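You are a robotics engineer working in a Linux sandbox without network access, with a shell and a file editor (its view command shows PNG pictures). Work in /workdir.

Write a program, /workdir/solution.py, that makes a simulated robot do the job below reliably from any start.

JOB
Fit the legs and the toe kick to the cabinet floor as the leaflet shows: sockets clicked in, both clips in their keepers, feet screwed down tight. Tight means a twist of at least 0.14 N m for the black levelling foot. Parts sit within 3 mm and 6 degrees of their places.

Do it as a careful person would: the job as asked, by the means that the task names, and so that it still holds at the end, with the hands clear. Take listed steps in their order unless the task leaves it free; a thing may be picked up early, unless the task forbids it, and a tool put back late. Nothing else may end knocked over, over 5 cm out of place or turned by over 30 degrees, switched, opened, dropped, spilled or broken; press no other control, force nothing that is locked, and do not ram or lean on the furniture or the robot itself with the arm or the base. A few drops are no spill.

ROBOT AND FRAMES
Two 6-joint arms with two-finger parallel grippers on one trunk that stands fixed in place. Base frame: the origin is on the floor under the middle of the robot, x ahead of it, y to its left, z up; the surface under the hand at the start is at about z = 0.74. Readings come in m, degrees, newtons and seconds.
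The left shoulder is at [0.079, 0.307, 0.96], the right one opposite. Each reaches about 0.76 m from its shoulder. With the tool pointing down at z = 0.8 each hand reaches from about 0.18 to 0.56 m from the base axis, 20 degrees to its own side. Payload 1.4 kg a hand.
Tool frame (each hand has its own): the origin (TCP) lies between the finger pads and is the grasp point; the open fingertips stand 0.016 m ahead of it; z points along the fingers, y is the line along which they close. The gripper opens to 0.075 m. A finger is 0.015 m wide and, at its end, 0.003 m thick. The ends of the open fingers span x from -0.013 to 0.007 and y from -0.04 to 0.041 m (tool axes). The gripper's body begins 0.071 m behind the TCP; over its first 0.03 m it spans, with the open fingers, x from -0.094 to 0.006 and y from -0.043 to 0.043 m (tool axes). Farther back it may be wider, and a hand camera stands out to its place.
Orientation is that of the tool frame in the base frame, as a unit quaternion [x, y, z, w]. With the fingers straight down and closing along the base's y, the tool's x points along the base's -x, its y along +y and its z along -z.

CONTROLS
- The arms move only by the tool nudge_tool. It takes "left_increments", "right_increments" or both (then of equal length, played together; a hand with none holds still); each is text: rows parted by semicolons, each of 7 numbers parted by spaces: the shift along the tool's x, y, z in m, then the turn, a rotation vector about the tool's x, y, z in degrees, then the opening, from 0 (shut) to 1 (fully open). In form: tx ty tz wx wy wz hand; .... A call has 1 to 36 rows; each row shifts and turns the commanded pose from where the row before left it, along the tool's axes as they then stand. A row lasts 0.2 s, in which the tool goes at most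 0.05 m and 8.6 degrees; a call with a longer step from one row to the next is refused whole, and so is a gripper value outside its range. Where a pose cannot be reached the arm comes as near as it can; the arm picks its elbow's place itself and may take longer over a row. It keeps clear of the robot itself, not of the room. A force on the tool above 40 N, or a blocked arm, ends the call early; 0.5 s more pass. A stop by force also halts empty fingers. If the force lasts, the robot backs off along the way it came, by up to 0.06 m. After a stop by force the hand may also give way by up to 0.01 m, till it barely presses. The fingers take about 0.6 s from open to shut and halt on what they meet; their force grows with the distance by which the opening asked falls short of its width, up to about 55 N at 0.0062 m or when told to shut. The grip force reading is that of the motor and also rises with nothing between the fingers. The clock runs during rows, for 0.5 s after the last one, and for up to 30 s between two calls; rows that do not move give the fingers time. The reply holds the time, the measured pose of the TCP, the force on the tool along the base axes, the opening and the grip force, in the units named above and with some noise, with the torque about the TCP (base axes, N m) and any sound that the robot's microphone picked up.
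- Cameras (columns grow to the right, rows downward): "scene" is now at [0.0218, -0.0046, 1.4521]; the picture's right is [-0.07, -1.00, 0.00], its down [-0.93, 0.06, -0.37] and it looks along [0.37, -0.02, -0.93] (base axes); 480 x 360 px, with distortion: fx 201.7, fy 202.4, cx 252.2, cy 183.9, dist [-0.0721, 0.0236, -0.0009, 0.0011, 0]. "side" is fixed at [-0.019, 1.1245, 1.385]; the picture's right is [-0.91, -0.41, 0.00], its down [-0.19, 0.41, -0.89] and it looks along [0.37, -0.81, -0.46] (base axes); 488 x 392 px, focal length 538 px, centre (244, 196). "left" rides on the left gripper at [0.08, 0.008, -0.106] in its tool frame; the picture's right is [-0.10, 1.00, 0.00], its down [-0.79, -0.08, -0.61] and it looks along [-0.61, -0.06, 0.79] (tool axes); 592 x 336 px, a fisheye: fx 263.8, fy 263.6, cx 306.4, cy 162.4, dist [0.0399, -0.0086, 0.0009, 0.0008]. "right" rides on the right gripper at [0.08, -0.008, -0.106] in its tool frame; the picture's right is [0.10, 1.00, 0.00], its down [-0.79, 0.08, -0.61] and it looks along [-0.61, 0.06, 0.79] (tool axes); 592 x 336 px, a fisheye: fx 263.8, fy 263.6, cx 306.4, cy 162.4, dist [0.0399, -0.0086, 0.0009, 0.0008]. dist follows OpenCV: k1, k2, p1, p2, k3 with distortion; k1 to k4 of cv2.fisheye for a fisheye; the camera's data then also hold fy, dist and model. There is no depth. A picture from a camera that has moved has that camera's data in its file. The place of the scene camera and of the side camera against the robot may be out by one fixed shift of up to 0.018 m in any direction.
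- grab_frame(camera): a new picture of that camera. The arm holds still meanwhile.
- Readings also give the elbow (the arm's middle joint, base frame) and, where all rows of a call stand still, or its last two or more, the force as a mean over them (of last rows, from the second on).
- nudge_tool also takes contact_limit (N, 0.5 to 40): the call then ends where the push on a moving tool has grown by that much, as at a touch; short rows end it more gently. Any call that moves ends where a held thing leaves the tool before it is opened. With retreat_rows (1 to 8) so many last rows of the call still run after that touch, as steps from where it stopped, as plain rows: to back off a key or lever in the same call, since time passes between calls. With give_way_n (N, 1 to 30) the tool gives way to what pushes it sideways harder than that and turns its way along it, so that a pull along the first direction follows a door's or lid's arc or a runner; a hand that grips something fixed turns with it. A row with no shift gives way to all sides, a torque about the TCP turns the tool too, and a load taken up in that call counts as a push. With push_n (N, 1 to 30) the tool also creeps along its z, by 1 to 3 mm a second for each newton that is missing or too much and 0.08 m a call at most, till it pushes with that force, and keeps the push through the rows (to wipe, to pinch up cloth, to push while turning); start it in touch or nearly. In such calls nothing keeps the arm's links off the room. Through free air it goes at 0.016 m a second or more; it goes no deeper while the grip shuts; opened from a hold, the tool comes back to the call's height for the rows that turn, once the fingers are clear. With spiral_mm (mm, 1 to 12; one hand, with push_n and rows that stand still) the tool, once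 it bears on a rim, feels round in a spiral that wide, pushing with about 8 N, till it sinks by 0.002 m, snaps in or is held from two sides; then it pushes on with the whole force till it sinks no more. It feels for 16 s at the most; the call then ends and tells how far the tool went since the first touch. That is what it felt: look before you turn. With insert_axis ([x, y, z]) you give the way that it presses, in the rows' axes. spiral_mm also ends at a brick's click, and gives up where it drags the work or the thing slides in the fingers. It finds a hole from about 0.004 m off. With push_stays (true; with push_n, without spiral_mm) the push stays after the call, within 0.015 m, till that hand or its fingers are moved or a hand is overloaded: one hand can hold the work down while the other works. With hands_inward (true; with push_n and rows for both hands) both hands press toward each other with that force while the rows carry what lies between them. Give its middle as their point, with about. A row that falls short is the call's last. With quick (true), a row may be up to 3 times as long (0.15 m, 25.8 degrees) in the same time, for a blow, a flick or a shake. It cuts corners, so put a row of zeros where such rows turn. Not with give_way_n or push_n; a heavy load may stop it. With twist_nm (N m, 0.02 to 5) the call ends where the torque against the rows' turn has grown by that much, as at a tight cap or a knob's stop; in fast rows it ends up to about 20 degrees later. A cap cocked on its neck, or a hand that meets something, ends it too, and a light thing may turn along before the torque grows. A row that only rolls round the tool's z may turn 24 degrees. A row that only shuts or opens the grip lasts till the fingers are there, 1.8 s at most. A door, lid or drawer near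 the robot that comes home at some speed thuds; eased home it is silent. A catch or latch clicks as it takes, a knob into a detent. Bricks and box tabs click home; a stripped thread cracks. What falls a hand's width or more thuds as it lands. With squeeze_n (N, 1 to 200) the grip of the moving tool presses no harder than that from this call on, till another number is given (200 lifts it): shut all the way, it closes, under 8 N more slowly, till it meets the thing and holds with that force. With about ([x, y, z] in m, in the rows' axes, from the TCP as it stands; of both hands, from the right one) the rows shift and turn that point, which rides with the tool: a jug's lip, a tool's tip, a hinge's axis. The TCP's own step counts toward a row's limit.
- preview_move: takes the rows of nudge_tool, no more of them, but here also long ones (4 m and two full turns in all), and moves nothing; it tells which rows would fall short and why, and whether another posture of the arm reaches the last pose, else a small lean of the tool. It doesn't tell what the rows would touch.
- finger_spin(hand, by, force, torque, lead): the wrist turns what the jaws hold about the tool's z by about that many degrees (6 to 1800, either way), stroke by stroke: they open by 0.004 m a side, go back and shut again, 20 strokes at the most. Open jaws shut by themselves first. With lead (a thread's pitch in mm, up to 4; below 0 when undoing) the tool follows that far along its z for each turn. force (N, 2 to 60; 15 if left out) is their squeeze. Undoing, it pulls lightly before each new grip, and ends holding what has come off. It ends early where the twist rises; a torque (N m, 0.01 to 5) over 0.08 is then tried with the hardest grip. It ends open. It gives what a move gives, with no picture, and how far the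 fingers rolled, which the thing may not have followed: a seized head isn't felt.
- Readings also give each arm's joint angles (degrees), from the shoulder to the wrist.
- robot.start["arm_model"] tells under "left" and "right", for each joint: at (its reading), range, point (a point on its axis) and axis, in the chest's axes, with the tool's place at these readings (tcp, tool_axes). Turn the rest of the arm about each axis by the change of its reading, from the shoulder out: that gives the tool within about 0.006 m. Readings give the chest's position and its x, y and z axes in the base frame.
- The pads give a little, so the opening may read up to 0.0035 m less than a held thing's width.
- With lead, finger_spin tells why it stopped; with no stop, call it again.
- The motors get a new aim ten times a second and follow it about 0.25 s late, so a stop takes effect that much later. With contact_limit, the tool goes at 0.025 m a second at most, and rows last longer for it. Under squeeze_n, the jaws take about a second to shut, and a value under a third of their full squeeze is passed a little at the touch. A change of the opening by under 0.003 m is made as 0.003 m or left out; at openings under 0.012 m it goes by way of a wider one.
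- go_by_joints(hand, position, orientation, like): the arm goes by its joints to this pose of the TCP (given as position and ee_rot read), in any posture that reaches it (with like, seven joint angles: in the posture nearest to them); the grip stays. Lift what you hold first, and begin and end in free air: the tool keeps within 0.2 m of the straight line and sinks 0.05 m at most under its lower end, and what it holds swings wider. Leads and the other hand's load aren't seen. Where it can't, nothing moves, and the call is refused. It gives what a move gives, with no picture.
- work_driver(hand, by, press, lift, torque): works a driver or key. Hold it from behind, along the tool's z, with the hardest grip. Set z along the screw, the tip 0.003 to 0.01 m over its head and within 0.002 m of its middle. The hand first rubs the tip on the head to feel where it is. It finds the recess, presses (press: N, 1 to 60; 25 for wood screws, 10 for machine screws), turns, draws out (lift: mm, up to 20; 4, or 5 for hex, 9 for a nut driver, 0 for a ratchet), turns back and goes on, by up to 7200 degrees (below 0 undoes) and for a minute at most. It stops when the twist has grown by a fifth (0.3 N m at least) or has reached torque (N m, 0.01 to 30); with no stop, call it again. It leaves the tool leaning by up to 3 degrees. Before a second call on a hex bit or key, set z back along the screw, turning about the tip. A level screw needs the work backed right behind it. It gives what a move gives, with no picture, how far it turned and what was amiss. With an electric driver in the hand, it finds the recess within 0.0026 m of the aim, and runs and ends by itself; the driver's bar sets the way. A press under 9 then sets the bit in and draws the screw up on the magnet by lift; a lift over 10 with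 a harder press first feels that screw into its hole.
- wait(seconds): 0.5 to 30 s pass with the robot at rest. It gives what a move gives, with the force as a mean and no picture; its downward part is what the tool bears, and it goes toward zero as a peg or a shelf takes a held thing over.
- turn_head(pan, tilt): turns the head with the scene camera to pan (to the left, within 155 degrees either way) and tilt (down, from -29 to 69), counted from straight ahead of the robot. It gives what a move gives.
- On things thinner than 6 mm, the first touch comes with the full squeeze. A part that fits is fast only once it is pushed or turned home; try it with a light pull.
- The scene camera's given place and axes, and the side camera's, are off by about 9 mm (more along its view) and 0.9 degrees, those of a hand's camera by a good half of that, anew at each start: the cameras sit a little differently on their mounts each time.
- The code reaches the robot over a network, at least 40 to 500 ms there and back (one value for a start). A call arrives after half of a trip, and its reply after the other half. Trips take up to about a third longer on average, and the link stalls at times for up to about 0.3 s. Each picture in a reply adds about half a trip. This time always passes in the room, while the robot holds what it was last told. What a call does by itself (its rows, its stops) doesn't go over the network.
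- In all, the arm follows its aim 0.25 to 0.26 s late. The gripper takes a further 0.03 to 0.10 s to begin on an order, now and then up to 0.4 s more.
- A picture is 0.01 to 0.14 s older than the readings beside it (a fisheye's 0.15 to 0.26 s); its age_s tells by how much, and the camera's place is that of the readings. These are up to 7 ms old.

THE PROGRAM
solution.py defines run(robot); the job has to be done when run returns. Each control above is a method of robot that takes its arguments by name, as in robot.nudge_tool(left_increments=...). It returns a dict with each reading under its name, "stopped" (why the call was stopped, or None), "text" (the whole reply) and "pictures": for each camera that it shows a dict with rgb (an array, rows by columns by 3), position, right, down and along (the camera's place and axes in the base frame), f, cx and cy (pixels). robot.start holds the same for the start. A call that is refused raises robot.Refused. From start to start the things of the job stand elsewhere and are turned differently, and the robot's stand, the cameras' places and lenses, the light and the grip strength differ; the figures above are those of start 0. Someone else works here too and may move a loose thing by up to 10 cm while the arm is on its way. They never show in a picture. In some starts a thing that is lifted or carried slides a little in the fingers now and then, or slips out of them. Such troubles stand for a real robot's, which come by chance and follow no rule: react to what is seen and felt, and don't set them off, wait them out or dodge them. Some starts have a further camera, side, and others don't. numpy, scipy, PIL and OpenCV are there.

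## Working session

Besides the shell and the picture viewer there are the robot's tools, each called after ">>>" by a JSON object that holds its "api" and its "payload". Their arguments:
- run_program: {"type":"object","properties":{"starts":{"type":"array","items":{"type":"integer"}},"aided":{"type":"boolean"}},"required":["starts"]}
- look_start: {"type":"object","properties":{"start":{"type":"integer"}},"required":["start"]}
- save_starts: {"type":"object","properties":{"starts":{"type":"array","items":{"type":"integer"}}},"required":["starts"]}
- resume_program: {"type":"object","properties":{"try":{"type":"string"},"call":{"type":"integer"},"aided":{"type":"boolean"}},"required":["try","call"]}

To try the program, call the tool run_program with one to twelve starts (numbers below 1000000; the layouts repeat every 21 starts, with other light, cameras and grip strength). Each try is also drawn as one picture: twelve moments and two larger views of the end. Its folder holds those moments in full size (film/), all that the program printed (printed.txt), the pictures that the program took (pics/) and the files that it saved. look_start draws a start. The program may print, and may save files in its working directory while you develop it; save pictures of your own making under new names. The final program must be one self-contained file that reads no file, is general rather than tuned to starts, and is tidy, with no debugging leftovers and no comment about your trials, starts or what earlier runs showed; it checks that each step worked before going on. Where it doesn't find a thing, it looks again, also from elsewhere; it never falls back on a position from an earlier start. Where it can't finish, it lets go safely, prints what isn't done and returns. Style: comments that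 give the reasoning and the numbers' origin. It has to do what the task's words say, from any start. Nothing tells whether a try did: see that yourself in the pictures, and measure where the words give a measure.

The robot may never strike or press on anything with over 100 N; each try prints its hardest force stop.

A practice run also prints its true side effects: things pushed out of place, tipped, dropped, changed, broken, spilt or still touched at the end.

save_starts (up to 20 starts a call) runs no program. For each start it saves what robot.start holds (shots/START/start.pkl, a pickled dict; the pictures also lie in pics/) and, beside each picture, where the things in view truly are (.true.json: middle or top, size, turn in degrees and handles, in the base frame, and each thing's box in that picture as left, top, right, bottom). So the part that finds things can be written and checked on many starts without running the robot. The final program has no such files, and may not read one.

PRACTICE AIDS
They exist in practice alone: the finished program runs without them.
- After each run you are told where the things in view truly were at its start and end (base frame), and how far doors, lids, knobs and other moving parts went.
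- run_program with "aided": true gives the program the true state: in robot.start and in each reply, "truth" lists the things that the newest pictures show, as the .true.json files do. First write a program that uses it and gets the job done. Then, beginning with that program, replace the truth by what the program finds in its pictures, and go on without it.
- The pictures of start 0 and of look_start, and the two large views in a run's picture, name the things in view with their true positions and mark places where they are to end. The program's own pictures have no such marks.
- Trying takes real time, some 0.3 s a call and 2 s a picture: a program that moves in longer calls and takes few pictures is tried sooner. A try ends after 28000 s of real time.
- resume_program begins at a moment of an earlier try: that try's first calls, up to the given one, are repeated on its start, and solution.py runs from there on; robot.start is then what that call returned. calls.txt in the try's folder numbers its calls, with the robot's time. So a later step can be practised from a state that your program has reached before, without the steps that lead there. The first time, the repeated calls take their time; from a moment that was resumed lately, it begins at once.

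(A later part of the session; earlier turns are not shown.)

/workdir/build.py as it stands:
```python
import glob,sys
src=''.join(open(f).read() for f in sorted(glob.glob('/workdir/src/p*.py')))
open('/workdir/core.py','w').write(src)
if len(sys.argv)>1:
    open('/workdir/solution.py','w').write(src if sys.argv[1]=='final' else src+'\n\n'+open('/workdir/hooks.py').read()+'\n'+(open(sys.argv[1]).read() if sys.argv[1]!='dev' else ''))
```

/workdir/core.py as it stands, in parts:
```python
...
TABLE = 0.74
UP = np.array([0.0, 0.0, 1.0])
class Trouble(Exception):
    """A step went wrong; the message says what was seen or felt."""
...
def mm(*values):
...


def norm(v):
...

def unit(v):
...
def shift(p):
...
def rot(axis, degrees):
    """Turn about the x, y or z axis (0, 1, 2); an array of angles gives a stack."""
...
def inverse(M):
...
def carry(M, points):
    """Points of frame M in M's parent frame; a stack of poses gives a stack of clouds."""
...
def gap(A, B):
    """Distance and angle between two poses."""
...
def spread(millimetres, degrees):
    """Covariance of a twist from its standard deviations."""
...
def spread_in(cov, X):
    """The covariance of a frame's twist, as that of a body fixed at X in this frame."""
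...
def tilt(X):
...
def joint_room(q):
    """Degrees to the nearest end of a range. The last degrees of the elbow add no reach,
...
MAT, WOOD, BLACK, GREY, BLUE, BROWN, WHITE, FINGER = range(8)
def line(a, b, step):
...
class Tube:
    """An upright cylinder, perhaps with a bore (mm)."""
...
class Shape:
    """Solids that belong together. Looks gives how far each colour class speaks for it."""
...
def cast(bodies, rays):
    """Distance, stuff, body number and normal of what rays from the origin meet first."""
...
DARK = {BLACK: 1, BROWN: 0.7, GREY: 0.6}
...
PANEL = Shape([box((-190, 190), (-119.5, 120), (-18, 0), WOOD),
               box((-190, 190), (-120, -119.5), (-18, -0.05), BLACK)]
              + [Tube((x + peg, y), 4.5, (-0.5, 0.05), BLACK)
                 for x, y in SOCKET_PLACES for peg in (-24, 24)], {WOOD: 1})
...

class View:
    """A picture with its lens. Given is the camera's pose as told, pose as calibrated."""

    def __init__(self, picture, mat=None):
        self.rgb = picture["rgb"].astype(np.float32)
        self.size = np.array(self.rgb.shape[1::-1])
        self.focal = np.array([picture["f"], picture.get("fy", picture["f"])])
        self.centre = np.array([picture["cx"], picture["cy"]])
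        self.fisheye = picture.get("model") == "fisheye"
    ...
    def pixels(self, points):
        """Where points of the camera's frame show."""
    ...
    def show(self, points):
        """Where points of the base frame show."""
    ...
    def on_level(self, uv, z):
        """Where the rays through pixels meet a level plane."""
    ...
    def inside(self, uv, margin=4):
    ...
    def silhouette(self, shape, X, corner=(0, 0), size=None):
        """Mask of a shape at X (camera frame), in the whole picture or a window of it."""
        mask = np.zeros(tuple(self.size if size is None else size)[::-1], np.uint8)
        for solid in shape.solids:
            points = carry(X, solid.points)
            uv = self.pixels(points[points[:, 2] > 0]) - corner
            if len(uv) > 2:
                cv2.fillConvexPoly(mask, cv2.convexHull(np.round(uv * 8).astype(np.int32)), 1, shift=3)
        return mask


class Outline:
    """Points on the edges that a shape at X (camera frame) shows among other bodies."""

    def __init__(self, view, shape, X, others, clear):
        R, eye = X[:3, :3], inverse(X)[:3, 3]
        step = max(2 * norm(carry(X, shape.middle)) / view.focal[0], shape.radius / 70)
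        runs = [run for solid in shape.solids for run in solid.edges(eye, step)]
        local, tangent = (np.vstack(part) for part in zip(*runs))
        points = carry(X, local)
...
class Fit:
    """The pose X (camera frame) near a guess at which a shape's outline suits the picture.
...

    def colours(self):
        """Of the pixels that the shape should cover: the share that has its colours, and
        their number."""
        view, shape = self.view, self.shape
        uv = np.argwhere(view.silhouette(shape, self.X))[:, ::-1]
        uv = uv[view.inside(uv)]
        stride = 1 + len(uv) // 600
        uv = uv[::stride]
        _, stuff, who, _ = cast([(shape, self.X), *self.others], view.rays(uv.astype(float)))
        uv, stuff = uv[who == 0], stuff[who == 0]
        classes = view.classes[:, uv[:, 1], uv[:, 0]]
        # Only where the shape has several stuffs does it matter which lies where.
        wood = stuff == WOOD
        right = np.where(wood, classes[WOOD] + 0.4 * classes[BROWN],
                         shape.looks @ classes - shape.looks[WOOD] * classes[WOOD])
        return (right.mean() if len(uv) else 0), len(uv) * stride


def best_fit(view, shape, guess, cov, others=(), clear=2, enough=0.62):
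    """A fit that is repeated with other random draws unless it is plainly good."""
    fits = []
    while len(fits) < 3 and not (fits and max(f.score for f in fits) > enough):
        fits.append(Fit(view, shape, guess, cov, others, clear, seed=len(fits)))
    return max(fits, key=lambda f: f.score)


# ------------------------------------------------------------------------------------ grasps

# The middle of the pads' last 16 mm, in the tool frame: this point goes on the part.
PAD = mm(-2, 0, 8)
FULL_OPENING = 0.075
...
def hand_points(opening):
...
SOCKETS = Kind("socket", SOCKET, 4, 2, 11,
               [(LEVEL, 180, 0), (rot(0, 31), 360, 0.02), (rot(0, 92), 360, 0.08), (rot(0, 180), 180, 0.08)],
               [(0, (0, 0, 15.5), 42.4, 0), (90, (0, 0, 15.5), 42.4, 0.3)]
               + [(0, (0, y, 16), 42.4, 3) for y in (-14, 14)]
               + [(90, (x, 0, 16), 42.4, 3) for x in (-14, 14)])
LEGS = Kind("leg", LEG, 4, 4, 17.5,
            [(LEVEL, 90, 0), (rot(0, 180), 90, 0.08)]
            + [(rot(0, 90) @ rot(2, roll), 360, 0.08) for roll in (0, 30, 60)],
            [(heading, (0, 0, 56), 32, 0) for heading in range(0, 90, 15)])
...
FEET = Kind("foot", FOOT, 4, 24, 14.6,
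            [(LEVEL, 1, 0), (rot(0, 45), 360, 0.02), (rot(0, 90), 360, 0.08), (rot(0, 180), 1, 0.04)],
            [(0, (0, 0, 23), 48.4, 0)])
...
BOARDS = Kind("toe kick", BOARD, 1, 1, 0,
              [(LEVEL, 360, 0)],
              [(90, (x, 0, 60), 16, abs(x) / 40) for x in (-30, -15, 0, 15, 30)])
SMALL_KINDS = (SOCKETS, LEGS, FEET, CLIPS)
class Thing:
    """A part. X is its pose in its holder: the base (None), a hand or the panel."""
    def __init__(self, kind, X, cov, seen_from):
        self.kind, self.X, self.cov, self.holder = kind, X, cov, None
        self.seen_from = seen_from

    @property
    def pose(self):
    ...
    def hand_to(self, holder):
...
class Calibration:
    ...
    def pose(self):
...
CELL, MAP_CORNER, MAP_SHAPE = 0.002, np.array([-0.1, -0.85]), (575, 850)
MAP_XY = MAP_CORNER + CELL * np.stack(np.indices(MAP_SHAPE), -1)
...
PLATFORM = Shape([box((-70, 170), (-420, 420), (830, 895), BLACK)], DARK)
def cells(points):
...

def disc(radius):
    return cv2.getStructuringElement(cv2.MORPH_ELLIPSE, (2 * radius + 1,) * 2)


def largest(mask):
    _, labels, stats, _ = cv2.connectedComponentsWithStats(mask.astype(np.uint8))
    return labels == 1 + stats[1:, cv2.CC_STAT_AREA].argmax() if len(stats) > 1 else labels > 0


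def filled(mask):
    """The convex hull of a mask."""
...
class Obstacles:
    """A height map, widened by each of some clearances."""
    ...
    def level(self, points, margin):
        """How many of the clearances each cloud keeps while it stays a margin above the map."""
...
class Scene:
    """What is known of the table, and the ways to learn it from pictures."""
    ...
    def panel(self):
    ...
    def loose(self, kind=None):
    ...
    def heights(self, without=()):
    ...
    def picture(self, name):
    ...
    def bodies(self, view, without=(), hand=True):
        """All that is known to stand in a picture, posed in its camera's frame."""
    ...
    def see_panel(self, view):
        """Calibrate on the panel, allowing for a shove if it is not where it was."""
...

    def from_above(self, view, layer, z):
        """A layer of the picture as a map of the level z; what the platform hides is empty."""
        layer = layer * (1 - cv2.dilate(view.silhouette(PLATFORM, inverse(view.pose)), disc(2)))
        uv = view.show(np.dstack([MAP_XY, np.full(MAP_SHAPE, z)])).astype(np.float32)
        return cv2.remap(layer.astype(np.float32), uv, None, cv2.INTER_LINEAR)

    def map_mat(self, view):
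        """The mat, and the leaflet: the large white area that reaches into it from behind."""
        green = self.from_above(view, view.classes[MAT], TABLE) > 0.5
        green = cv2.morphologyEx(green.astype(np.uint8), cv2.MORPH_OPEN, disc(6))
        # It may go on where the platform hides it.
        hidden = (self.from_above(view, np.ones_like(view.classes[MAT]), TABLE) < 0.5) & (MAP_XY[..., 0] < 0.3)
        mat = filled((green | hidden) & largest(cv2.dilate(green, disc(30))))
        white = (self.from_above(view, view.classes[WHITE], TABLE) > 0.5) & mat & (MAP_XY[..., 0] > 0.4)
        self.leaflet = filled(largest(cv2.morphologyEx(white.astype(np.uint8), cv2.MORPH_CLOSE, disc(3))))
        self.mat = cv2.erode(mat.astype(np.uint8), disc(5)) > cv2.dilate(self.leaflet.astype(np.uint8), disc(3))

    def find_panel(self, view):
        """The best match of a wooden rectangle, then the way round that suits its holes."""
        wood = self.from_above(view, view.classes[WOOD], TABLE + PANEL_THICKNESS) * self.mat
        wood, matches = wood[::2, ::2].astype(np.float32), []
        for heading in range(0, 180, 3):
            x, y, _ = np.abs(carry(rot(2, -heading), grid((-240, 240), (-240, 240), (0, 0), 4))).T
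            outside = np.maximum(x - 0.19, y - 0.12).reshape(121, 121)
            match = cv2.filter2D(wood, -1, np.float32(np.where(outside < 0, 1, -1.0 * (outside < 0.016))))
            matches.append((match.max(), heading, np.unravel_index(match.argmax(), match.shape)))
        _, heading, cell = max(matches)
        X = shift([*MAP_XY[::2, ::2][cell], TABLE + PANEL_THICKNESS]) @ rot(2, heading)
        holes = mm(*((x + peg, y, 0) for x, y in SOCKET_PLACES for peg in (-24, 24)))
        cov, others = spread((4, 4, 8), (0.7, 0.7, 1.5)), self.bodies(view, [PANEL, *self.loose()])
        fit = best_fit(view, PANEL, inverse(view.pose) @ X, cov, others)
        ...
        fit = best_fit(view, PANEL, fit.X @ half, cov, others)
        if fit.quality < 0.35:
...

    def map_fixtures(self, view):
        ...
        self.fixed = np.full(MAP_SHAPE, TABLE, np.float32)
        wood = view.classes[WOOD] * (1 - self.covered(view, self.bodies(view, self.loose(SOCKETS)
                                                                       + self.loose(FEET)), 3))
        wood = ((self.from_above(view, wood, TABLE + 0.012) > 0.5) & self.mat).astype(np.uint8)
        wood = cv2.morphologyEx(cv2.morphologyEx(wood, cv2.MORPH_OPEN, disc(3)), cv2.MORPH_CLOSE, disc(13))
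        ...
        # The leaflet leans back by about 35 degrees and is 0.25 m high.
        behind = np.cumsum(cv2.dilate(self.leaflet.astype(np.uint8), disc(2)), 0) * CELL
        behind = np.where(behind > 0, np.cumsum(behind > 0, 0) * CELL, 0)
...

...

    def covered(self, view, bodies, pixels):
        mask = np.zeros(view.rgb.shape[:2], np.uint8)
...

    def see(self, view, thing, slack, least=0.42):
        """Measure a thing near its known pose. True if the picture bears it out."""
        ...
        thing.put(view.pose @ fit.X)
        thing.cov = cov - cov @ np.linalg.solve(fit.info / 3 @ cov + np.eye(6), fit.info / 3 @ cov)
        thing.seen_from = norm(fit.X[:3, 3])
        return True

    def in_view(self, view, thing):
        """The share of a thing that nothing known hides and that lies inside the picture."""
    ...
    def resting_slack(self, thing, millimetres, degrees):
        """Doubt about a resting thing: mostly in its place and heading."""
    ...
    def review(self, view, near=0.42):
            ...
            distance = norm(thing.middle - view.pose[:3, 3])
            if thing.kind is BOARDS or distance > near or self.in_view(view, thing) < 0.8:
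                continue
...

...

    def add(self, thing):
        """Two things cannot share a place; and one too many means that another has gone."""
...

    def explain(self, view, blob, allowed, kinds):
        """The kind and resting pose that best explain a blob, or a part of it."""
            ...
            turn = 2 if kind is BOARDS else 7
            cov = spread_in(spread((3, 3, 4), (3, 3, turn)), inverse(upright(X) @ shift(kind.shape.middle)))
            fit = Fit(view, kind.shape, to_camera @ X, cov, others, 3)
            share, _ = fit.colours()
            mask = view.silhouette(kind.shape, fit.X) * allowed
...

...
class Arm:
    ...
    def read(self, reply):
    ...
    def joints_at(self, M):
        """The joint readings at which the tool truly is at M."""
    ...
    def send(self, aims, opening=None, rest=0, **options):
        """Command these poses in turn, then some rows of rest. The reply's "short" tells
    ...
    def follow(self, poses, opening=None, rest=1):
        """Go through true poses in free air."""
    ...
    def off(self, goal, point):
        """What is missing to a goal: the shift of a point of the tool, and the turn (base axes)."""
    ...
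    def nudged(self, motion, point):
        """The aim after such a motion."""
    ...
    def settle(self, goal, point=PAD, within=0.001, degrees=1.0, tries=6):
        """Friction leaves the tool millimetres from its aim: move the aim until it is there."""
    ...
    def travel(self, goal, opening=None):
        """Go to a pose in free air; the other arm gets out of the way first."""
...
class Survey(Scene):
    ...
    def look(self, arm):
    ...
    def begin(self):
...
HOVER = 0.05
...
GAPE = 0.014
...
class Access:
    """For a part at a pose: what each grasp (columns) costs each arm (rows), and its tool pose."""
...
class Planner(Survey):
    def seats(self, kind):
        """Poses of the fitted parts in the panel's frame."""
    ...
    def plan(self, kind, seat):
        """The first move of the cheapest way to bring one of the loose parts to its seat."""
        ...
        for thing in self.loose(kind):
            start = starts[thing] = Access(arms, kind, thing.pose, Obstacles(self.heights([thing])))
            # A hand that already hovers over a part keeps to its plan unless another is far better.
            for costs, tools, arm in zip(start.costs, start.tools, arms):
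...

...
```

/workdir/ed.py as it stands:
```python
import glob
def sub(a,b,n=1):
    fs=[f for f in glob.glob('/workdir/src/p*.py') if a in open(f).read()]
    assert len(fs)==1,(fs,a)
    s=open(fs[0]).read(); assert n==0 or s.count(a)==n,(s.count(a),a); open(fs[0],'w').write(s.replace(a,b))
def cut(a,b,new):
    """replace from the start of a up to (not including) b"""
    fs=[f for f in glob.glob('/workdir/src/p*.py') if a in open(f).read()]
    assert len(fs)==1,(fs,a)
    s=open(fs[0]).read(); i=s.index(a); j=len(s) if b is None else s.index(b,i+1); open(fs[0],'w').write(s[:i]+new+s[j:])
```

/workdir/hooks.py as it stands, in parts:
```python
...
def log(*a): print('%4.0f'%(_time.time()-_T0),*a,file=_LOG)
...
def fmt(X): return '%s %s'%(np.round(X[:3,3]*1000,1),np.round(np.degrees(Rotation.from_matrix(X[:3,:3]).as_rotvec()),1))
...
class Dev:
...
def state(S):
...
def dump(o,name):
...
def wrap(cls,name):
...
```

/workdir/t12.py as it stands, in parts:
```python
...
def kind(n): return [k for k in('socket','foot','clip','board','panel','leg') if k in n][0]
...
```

View /workdir/tmp/a.png

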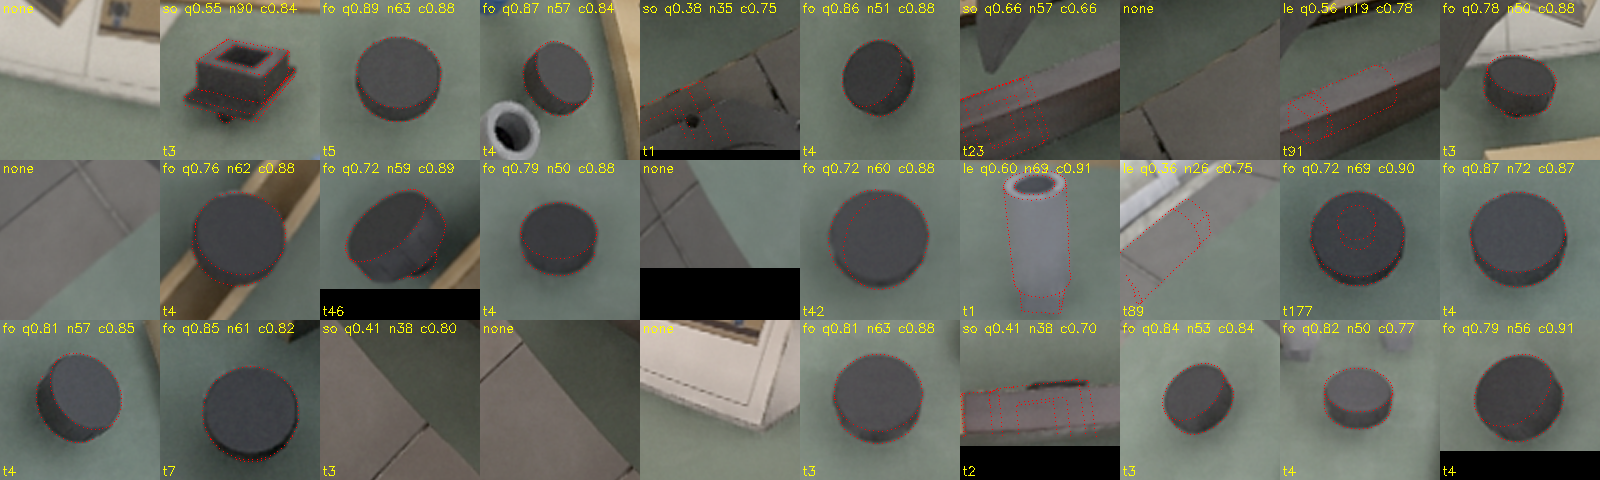

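```bash
cd /workdir; python3 - <<'EOF'
from ed import *
cut("    def colours(self):","def best_fit",'''    def colours(self):
        """Of the pixels that the shape should cover: the share that has its colours, the share
        that nothing hides, and how much of their shading its faces explain."""
        view, shape = self.view, self.shape
        uv = np.argwhere(view.silhouette(shape, self.X))[:, ::-1]
        uv = uv[view.inside(uv)]
        uv = uv[::1 + len(uv) // 900]
        rays = view.rays(uv.astype(float))
        depth, stuff, who, normal = cast([(shape, self.X)], rays)
        seen = (who == 0) & (depth < cast(self.others, rays)[0] + 0.002)
        if seen.sum() < 8:
            return 0, 0, 0
        classes, tone = (layer[uv[seen, 1], uv[seen, 0]] for layer in (view.classes.transpose(1, 2, 0), view.tone))
        # Only where the shape has several stuffs does it matter which lies where.
        right = np.where(stuff[seen] == WOOD, classes[:, WOOD] + 0.4 * classes[:, BROWN],
                         classes @ shape.looks - shape.looks[WOOD] * classes[:, WOOD])
        # Pixels on the outline are mixed with the background and say nothing of the shading.
        pure = (right > 0.9) & (cv2.erode(view.silhouette(shape, self.X), disc(2))[uv[seen, 1], uv[seen, 0]] > 0)
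        faces, light = np.c_[normal[seen][pure], np.ones(pure.sum())], tone[pure, 0]
        shading = 1 - (light - faces @ np.linalg.lstsq(faces, light, rcond=None)[0]).var() / (light.var() + 1e-4) \\
            if pure.sum() > 30 else 0
        return right.mean(), seen.sum() / (who == 0).sum(), shading

    def narrowed(self, cov):
        """What is left of a covariance after this fit; neighbouring points share their errors."""
        return np.linalg.solve(cov @ self.info / 3 + np.eye(6), cov)


''')
cut("def disc(radius):","def largest","")
sub("class View:",'''def disc(radius):
    return cv2.getStructuringElement(cv2.MORPH_ELLIPSE, (2 * radius + 1,) * 2)


class View:''')
cut("    def covered(self, view","    def see(self","")
sub("class Outline:",'''    def cover(self, bodies, margin):
        """Mask of what the bodies cover, with a margin of some pixels."""
        if "rays" not in self.cache:
            self.cache["rays"] = self.rays(np.dstack(np.meshgrid(*(np.arange(0.5, n, 2) for n in self.size))))
        rays = self.cache["rays"]
        mask = np.uint8(cast(bodies, rays.reshape(-1, 3))[2] >= 0).reshape(rays.shape[:2])
        return cv2.dilate(np.kron(mask, np.ones((2, 2), np.uint8)), disc(margin)) > 0


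class Outline:''')
sub("        return mask\n\n\n    def cover","        return mask\n\n    def cover")
cut("    def from_above(","    def find_panel",'''    def from_above(self, view, layer, z):
        """A layer of the picture as a map of the level z."""
        uv = view.show(np.dstack([MAP_XY, np.full(MAP_SHAPE, z)])).astype(np.float32)
        return cv2.remap(layer.astype(np.float32), uv, None, cv2.INTER_LINEAR)

    def map_mat(self, view):
        """The mat, and the leaflet: the large white area that reaches into it from behind."""
        green = np.uint8(self.from_above(view, view.classes[MAT], TABLE) > 0.5)
        green = cv2.morphologyEx(green, cv2.MORPH_OPEN, disc(6))
        mat = filled(green & largest(cv2.dilate(green, disc(30))))
        # It may go on for some 6 cm where the platform hides it.
        hidden = self.from_above(view, view.cover([(PLATFORM, inverse(view.pose))], 3), TABLE) > 0.5
        mat |= hidden & np.roll(mat, -30, 0)
        white = (self.from_above(view, view.classes[WHITE], TABLE) > 0.5) & mat & (MAP_XY[..., 0] > 0.4)
        self.leaflet = np.uint8(filled(largest(cv2.morphologyEx(np.uint8(white), cv2.MORPH_CLOSE, disc(3)))))
        self.mat = cv2.erode(np.uint8(mat), disc(5)) > cv2.dilate(self.leaflet, disc(3))

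''')
sub("""        wood = view.classes[WOOD] * (1 - self.covered(view, self.bodies(view, self.loose(SOCKETS)
                                                                       + self.loose(FEET)), 3))
""","""        wood = view.classes[WOOD] * ~view.cover(self.bodies(view, self.loose(SOCKETS) + self.loose(FEET)), 3)
""")
sub("self.leaflet.astype(np.uint8), disc(2))","self.leaflet, disc(2))")
sub("thing.cov = cov - cov @ np.linalg.solve(fit.info / 3 @ cov + np.eye(6), fit.info / 3 @ cov)","thing.cov = fit.narrowed(cov)")
cut("            if thing.kind is BOARDS or distance > near","    def add(",'''            shown = self.in_view(view, thing) if distance < near else 0
            if thing.kind is BOARDS:
                if shown > 0.2:
                    self.see(view, thing, self.resting_slack(thing, 4, 1), 0.5)
            # Kind and rest are decided anew whenever the camera has come much nearer.
            elif shown > 0.8 and (distance < 0.7 * thing.seen_from
                                  or not self.see(view, thing, self.resting_slack(thing, 2.5, 3), 0.5)):
                self.things.remove(thing)
        self.find(view, SMALL_KINDS, near)

    def find(self, view, kinds, near):
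        """Explain the blobs of these kinds' colours that no known thing accounts for."""
        uv = np.dstack(np.meshgrid(*(np.arange(1.5, n, 4) for n in view.size)))
        ground = view.on_level(uv, TABLE + 0.015)
        allowed = self.mat[cells(ground)] & view.inside(uv, 0) & (norm(ground - view.pose[:3, 3]) < near + 0.15)
        allowed = np.kron(allowed, np.ones((4, 4), bool)) \\
            & ~view.cover(self.bodies(view, [] if kinds == (BOARDS,) else [PANEL]), 2)
        tried = np.zeros_like(allowed)
        likeness = np.max([view.likeness(k.shape) for k in kinds], 0)
        for _ in range(24):
            mask = cv2.morphologyEx(np.uint8((likeness > 0.5) & allowed & ~tried), cv2.MORPH_OPEN,
                                    disc(3 if view.fisheye else 1))
            blob = largest(mask)
            if not blob.any():
                return
            centre = np.argwhere(blob).mean(0)[::-1]
            reach = norm(view.on_level(centre, TABLE + 0.02) - view.pose[:3, 3])
            # The smallest part, a clip on its side, shows some 900 square mm.
            small = blob.sum() * (reach / view.focal[0]) ** 2 < 4e-4
            thing = None if small or reach > near else self.explain(view, blob, allowed, kinds)
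            if thing is None:
                tried |= blob
                continue
            self.add(thing)
            allowed &= ~view.cover([(thing.kind.shape, inverse(view.pose) @ thing.pose)], 2)
            if kinds == (BOARDS,):
                return

''')
cut("            share, _ = fit.colours()",None,'''            share, shown, shading = fit.colours()
            mask = view.silhouette(kind.shape, fit.X) * allowed
            value = ((2 * view.likeness(kind.shape) - 1) * mask).sum() / blob.sum()
            value = 0.7 * value + fit.score + 0.5 * share + 0.3 * shading - unusual
            if fit.score > 0.42 and share > 0.7 and shown > 0.55 and fit.support > 10 + 15 * view.fisheye \\
                    and (best is None or value > best[0]):
                best = value, Thing(kind, view.pose @ fit.X, fit.narrowed(cov), norm(fit.X[:3, 3]))
        return best and best[1]
''')
sub("(rot(0, 45), 360, 0.02), (rot(0, 90), 360, 0.08), (rot(0, 180), 1, 0.04)","(rot(0, 45), 360, 0.05), (rot(0, 90), 360, 0.08), (rot(0, 180), 1, 0.1)")
EOF
python3 build.py; cat > fs.py <<'EOF'
from rv import *
import rv
rv.log=lambda *a:None
cases=[]
old=Scene.explain
def ex(S,view,blob,allowed,kinds):
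    t=old(S,view,blob,allowed,kinds)
    if view.fisheye and t is not None and t.kind is FEET and tilt(t.pose)<10: cases.append((view,view.pose.copy(),t.pose,S.bodies(view)))
    return t
Scene.explain=ex
exec(open('rs.py').read().split("if not os")[1].split('\n',1)[1])
for R,th in((24.2,16.4),(24,15),(24,14),(24,13),(24,12),(23.5,14)):
    sh=Shape([Tube((0,0),9.3,(0,31-th),BLACK),Tube((0,0),R,(31-th,31),BLACK)],DARK); r=[]
    for v,C,X,o in cases:
        f=Fit(v,sh,inverse(C)@X,spread(3,3),o,3); Y=C@f.X; d=unit((C[:3,3]-Y[:3,3])*[1,1,0]); r.append((f.quality*100,np.degrees(Y[:3,2]@d),(carry(Y,[0,0,0.031])[2]-0.771)*1000))
    print(R,th,np.mean(r,0),np.std(r,0))
EOF
python3 fs.py 011_start0 011_start2 011_start12 011_start14 | sed 's/ d0\.[1-4][0-9]//g'
```

```text
011_start0 panel err [15.6 -3.2  0.1] 0.2 15 toe kick [19 -6 -5] y0 t1/0; socket [21 -1 -4] y0 t1/0; leg [20 -3 -2] y2 t1/0; leg [18 -3 -1] y-2 t0/0; socket [22 -5 -3] y-0 t1/0; socket [18 -2 -2] y1 t32/31; clip [19  0 -3] y-0 t2/0; socket [15 -1 -2] y4 t3/0; leg [18 -4 -1] y-5 t0/0; foot [19 -3 -4] y0 t5/0; foot [18 -4 -2] y0 t4/0; leg [19 -3 -2] y21 t0/0; foot [20 -1 -3] y0 t4/0; clip [18 -3 -1] y-1 t0/0; foot [18 -4 -1] y0 t3/0
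011_start2 panel err [-2.2  4.1  0.1] 0.0 15 toe kick [-3 11 -1] y1 t3/0; socket [-5  7  0] y-2 t0/0 d0.79; clip [2 3 0] y1 t0/0 d0.99; clip [-7  4  0] y3 t0/0 d1.01; socket [-1  5 -3] y-1 t1/0; socket [-2  9 -4] y-0 t1/0; leg [-1  4 -3] y3 t0/0; leg [ 1  6 -3] y-2 t0/0; socket [ 0  6 -4] y0 t0/0; foot [ 1  8 -7] y0 t4/0; foot [-3  7 -1] y0 t46/45; leg [-1  5  0] y-2 t0/0; foot [ 1  9 -3] y0 t3/0; foot [-1  5 -2] y0 t7/0; leg [2 6 1] y-0 t1/0
011_start12 panel err [-4.  -0.8  0. ] -0.1 14 toe kick [-3 -2 -2] y-1 t0/0; socket [-4  1 -1] y-0 t0/0; clip [-6 -1 -1] y-2 t1/0; leg [-5 -1 -1] y-2 t0/0; leg [-3  0 -1] y34 t1/0; socket [-1 -2 -3] y-0 t1/0; socket [-1 -1 -4] y-0 t1/0; socket [-4 -1  1] y-0 t0/0; foot [ 2  4 -6] y0 t1/0; clip [-2 -1 -1] y-1 t0/0; foot [ 1 -1 -5] y0 t4/0; foot [ 0 -3 -3] y0 t4/0; leg [ 0 -4 -2] y9 t0/0; foot [-1  0 -3] y0 t6/0
011_start14 panel err [22.2 -1.8 -0.3] 0.0 15 toe kick [24 -3 -5] y-1 t1/0; socket [23 -2 -2] y-0 t0/0; leg [21  1 -3] y7 t0/0; leg [23 -2 -2] y-4 t0/0; socket [24  1 -3] y-0 t3/3; clip [23 -1 -2] y-0 t1/0; socket [21 -1 -1] y0 t1/0; socket [24  0 -2] y-1 t0/0; foot [26 -1 -6] y0 t3/0; foot [26  2 -1] y0 t3/0; foot [26 -2 -2] y0 t4/0; leg [24 -2 -2] y-3 t0/0; leg [23 -2 -2] y1 t1/0; foot [24  0 -4] y0 t4/0; clip [14  6  0] y67 t2/0
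24.2 16.4 [84.5 -1.7 -4.2] [3.8 4.5 1.6]
24 15 [83.4 -0.4 -2.4] [4.  4.4 1.3]
24 14 [82.1  0.8 -2.1] [4.3 3.8 1.2]
24 13 [81.1  1.7 -1.7] [6.1 3.3 1.1]
24 12 [81.2  2.6 -1.3] [6.3 3.  1.1]
23.5 14 [80.4  1.5  0.6] [4.9 3.8 1.8]
```

```bash
cd /workdir; python3 - <<'EOF'
from ed import *
sub("spread((3, 3, 4), (3, 3, turn))","spread((3, 3, 4), (2, 2, turn))")
sub("""        self.seen_from = seen_from
""","""        self.seen_from, self.seen_in = seen_from, None
""")
sub("""        thing.seen_from = norm(fit.X[:3, 3])
""","""        thing.seen_from, thing.seen_in = norm(fit.X[:3, 3]), view
""")
sub("""            self.add(thing)
""","""            thing.seen_in = view
            self.add(thing)
""")
sub("""            start = starts[thing] = Access(arms, kind, thing.pose, Obstacles(self.heights([thing])))
""","""            # A part that is measured as sunk into the table shows that the table is that much lower.
            sunk = max(0, TABLE - carry(thing.pose, kind.shape.points)[:, 2].min())
            start = starts[thing] = Access(arms, kind, thing.pose, Obstacles(self.heights([thing]) - sunk))
""")
EOF
cat > src/p9_job.py <<'EOF'


# --------------------------------------------------------------------------------------- job

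class Job(Planner):
    def approach(self, kind, seat):
        """Hover, look and plan anew, until a picture from right above bears the plan out."""
        view = None
        for _ in range(8):
            move = self.plan(kind, self.panel @ seat)
            hover = shift(HOVER * UP) @ move.pick
            distance, angle = gap(move.arm.pose, hover)
            if view is not None and move.thing.seen_in is view and distance < 0.02 and angle < 20:
                return move
            move.arm.travel(hover, FULL_OPENING)
            view = self.look(move.arm)
        raise Trouble(f"no good view of a {kind.name}")

    def grasp(self, move):
        arm, thing = move.arm, move.thing
        obstacles = Obstacles(self.heights([thing]))
        openings = np.minimum(move.width + GAPE * np.array([2, 1.5, 1]), FULL_OPENING)
        levels = [min(3, obstacles.level(carry(move.pick[None], hand_points(w)), -0.002)[0]) for w in openings]
        arm.follow([shift(h * UP) @ move.pick for h in (HOVER, 0.025)], openings[np.argmax(levels)])
        arm.settle(shift(0.01 * UP) @ move.pick, tries=1)
        arm.settle(move.pick, within=0.0015, degrees=1.5, tries=4)
        arm.send([], 0, rest=2)
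        if abs(arm.width - move.width + 0.0015) > 0.005:
            raise Trouble(f"the fingers closed to {arm.width:.3f} m on the {thing.kind.name}")
        # The pads centre the part and square it up, but leave it free to turn about their line.
        thing.holder, thing.X = arm, inverse(move.pick) @ thing.pose
        thing.cov = spread_in(spread((2, 0.7, 2), (2, 5, 3)), shift(-PAD) @ thing.X)
        arm.follow([shift(h * UP) @ arm.pose for h in (0.01, 0.025, HOVER)], rest=0)

    def see_load(self, view, thing):
        for slack in (spread((0.7, 0.3, 0.7), (0.5, 2, 0.5)), spread((4, 1, 4), (3, 12, 3))):
            if self.see(view, thing, spread_in(slack, shift(-PAD) @ thing.X)):
                return
        raise Trouble(f"the {thing.kind.name} is not in the fingers as it should be")

    def holding_at(self, thing, target):
        """The tool's pose, near its present one, that brings its load to a target."""
        tools = target @ thing.kind.alike @ inverse(thing.X)
        return min(tools, key=lambda M: gap(M, thing.holder.pose)[1])

    def line_up(self, thing, seat):
        """Bring a part to just over its seat; the last picture is taken from a few mm above."""
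        arm, stroke = thing.holder, thing.kind.stroke
        for height, within in ((0.008, 0.0015), (0.002, 0.0006)):
            view = self.picture(arm.name)
            self.see_panel(view)
            self.see_load(view, thing)
            goal = self.holding_at(thing, self.panel @ seat)
            arm.settle(shift((stroke + height) * UP) @ goal, thing.X[:3, 3], within, tries=8)
        return goal
EOF
cat >> hooks.py <<'EOF'
@wrap(Arm,'settle')
def _(old,A,goal,point=PAD,*a,**k):
    n=Dev.calls; r=old(A,goal,point,*a,**k); o=A.off(goal,point); log('  settle',r,Dev.calls-n,o[:3]*1000,np.degrees(o[3:])); return r
@wrap(Planner,'plan')
def _(old,S,kind,seat):
    t0=_time.time(); m=old(S,kind,seat); hp=lambda M:'lean%.0f room%.0f roll%.0f'%(180-tilt(M),joint_room(m.arm.joints_at(M)),m.arm.joints_at(M)[5])
    log('plan',kind.name,np.round(m.thing.middle*1000).astype(int),m.arm.name,'c%.1f g%d w%.1f'%(m.cost,m.index[1],kind.costs[m.index[1]]),hp(m.pick),'->',hp(m.place),np.round(m.target[:3,3]*1000).astype(int),'final' if m.final else 'STAGE','%.1fs'%(_time.time()-t0)); return m
def checkpoint(S,name=''):
    dump(state(S),'cp_%d.gz'%Dev.calls); log('CHECKPOINT',name,Dev.calls)
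EOF
cat > e3.py <<'EOF'
def stat(A,goal,thing,tag):
    o=A.off(goal,thing.X[:3,3]); log(tag,'off',o[:3]*1000,np.degrees(o[3:]),'F',A.force,'w%.1f'%(A.width*1000),'aim-read',(A.aim-A.read_pose)[:3,3]*1000)
@guarded
def run(robot):
    S=Job(robot); S.begin(); dump(state(S),'survey.gz'); checkpoint(S)
    for kind in (SOCKETS,LEGS):
      for seat in sorted(S.seats(kind),key=lambda X:(S.panel@X)[1,3])[:2]:
        m=S.approach(kind,seat); S.grasp(m); A,t=m.arm,m.thing; log('width',A.width)
        A.travel(shift((kind.stroke+0.025)*UP)@m.place)
        goal=S.line_up(t,seat); checkpoint(S)
        for k in range(5):
            A.send([A.nudged(np.r_[0,0,-0.003,0,0,0],PAD)],rest=1); stat(A,goal,t,'down')
        axis=list(-A.read_pose[2,:3])
        r=A.send([],rest=10,push_n=25,spiral_mm=4,insert_axis=axis); stat(A,goal,t,'push')
        v=S.picture(A.name); S.see_panel(v); S.see_load(v,t); log('in seat',fmt(inverse(S.panel@seat)@t.pose))
        A.aim=A.read_pose
        A.send([],m.width+GAPE,rest=3); t.hand_to(S.calibration)
        A.follow([shift(h*UP)@A.pose for h in (0.01,0.025,HOVER)],rest=2)
        v=S.picture(A.name); S.see_panel(v); S.see(v,t,spread(2,3)); log('let go',fmt(inverse(S.panel@seat)@t.pose))
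    checkpoint(S)
EOF
python3 build.py e3.py
```

```text
(no output)
```

>>> {"api": "run_program", "payload": {"starts": [8,3], "aided": true}}

```text
start 8: the program ran to its end; ended at 162 s after 72 calls; force stops 0; side effects: plinth socket3 is still touched; picture: runs/012_start8/film.png
truly, at the start (base frame, m): cabinet floor panel middle [0.403, 0.046, 0.749], turned -87.0 degrees; grey cabinet leg middle [0.653, 0.304, 0.779], turned 82.0 degrees; grey cabinet leg middle [0.483, 0.287, 0.779], turned 0.0 degrees; grey cabinet leg middle [0.315, -0.308, 0.779], turned -42.0 degrees; grey cabinet leg middle [0.583, -0.434, 0.779], turned -74.0 degrees; blue toe kick clip middle [0.476, 0.552, 0.75], turned -121.0 degrees; blue toe kick clip middle [0.653, -0.281, 0.75], turned -158.0 degrees; brown toe kick board middle [0.207, 0.035, 0.782], turned 92.0 degrees; black leg socket middle [0.344, -0.399, 0.756], turned -43.0 degrees; black levelling foot middle [0.408, 0.413, 0.76], turned -31.0 degrees; black leg socket middle [0.38, -0.235, 0.759], turned -90.0 degrees; black levelling foot middle [0.565, 0.298, 0.755], turned 109.0 degrees; black leg socket middle [0.235, -0.357, 0.756], turned -167.0 degrees; black levelling foot middle [0.293, 0.301, 0.755], turned -144.0 degrees; black leg socket middle [0.493, -0.409, 0.756], turned 3.0 degrees; black levelling foot middle [0.581, 0.148, 0.755], turned 26.0 degrees
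truly, at the end (base frame, m): cabinet floor panel middle [0.403, 0.046, 0.749], turned -87.0 degrees; grey cabinet leg middle [0.653, 0.304, 0.779], turned 82.0 degrees; grey cabinet leg middle [0.483, 0.287, 0.779], turned 0.0 degrees; grey cabinet leg middle [0.315, -0.308, 0.779], turned -42.0 degrees; grey cabinet leg middle [0.583, -0.434, 0.779], turned -74.0 degrees; blue toe kick clip middle [0.476, 0.552, 0.75], turned -121.0 degrees; blue toe kick clip middle [0.653, -0.281, 0.75], turned -158.0 degrees; brown toe kick board middle [0.207, 0.035, 0.782], turned 92.0 degrees; black leg socket middle [0.344, -0.399, 0.756], turned -43.0 degrees; black levelling foot middle [0.408, 0.413, 0.76], turned -31.0 degrees; black leg socket middle [0.367, -0.086, 0.772], turned -86.0 degrees; black levelling foot middle [0.565, 0.298, 0.755], turned 109.0 degrees; black leg socket middle [0.235, -0.357, 0.756], turned -167.0 degrees; black levelling foot middle [0.293, 0.301, 0.755], turned -144.0 degrees; black leg socket middle [0.491, -0.411, 0.761], turned 6.0 degrees; black levelling foot middle [0.581, 0.148, 0.755], turned 26.0 degrees
ch(kind,seat); S.grasp(m); A,t=m.arm,m.thing; log('width',A.width)
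                             ~~~~~~~^^^
  File "solution.py", line 1616, in grasp
    raise Trouble(f"the fingers closed to {arm.width:.3f} m on the {thing.kind.name}")
<run_path>.Trouble: the fingers closed to 0.058 m on the socket

start 3: the program ran to its end; ended at 314 s after 148 calls; force stops 0; side effects: none; picture: runs/012_start3/film.png
truly, at the start (base frame, m): cabinet floor panel middle [0.46, 0.04, 0.749], turned -90.0 degrees; grey cabinet leg middle [0.554, 0.307, 0.779], turned 77.0 degrees; grey cabinet leg middle [0.638, 0.191, 0.779], turned -94.0 degrees; grey cabinet leg middle [0.382, -0.33, 0.779], turned -45.0 degrees; grey cabinet leg middle [0.525, -0.431, 0.779], turned 146.0 degrees; blue toe kick clip middle [0.649, 0.358, 0.75], turned -92.0 degrees; blue toe kick clip middle [0.502, -0.347, 0.75], turned 95.0 degrees; brown toe kick board middle [0.256, 0.048, 0.782], turned 82.0 degrees; black leg socket middle [0.288, -0.215, 0.756], turned 146.0 degrees; black levelling foot middle [0.269, 0.315, 0.755], turned 24.0 degrees; black leg socket middle [0.716, -0.294, 0.756], turned 66.0 degrees; black levelling foot middle [0.437, 0.541, 0.755], turned 172.0 degrees; black leg socket middle [0.51, -0.235, 0.759], turned -90.0 degrees; black levelling foot middle [0.62, 0.5, 0.755], turned 180.0 degrees; black leg socket middle [0.59, -0.235, 0.759], turned -90.0 degrees; black levelling foot middle [0.375, 0.312, 0.755], turned -97.0 degrees
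truly, at the end (base frame, m): cabinet floor panel middle [0.46, 0.04, 0.749], turned -90.0 degrees; grey cabinet leg middle [0.554, 0.307, 0.779], turned 77.0 degrees; grey cabinet leg middle [0.638, 0.191, 0.779], turned -94.0 degrees; grey cabinet leg middle [0.54, -0.09, 0.804], turned 90.0 degrees; grey cabinet leg middle [0.48, -0.091, 0.777], turned 0.0 degrees; blue toe kick clip middle [0.649, 0.358, 0.75], turned -92.0 degrees; blue toe kick clip middle [0.502, -0.347, 0.75], turned 95.0 degrees; brown toe kick board middle [0.256, 0.048, 0.782], turned 82.0 degrees; black leg socket middle [0.44, -0.091, 0.78], turned 90.0 degrees; black levelling foot middle [0.269, 0.315, 0.755], turned 24.0 degrees; black leg socket middle [0.716, -0.294, 0.756], turned 66.0 degrees; black levelling foot middle [0.437, 0.541, 0.755], turned 172.0 degrees; black leg socket middle [0.54, -0.09, 0.765], turned -90.0 degrees; black levelling foot middle [0.62, 0.5, 0.755], turned 180.0 degrees; black leg socket middle [0.59, -0.235, 0.759], turned -90.0 degrees; black levelling foot middle [0.375, 0.312, 0.755], turned -97.0 degrees
```

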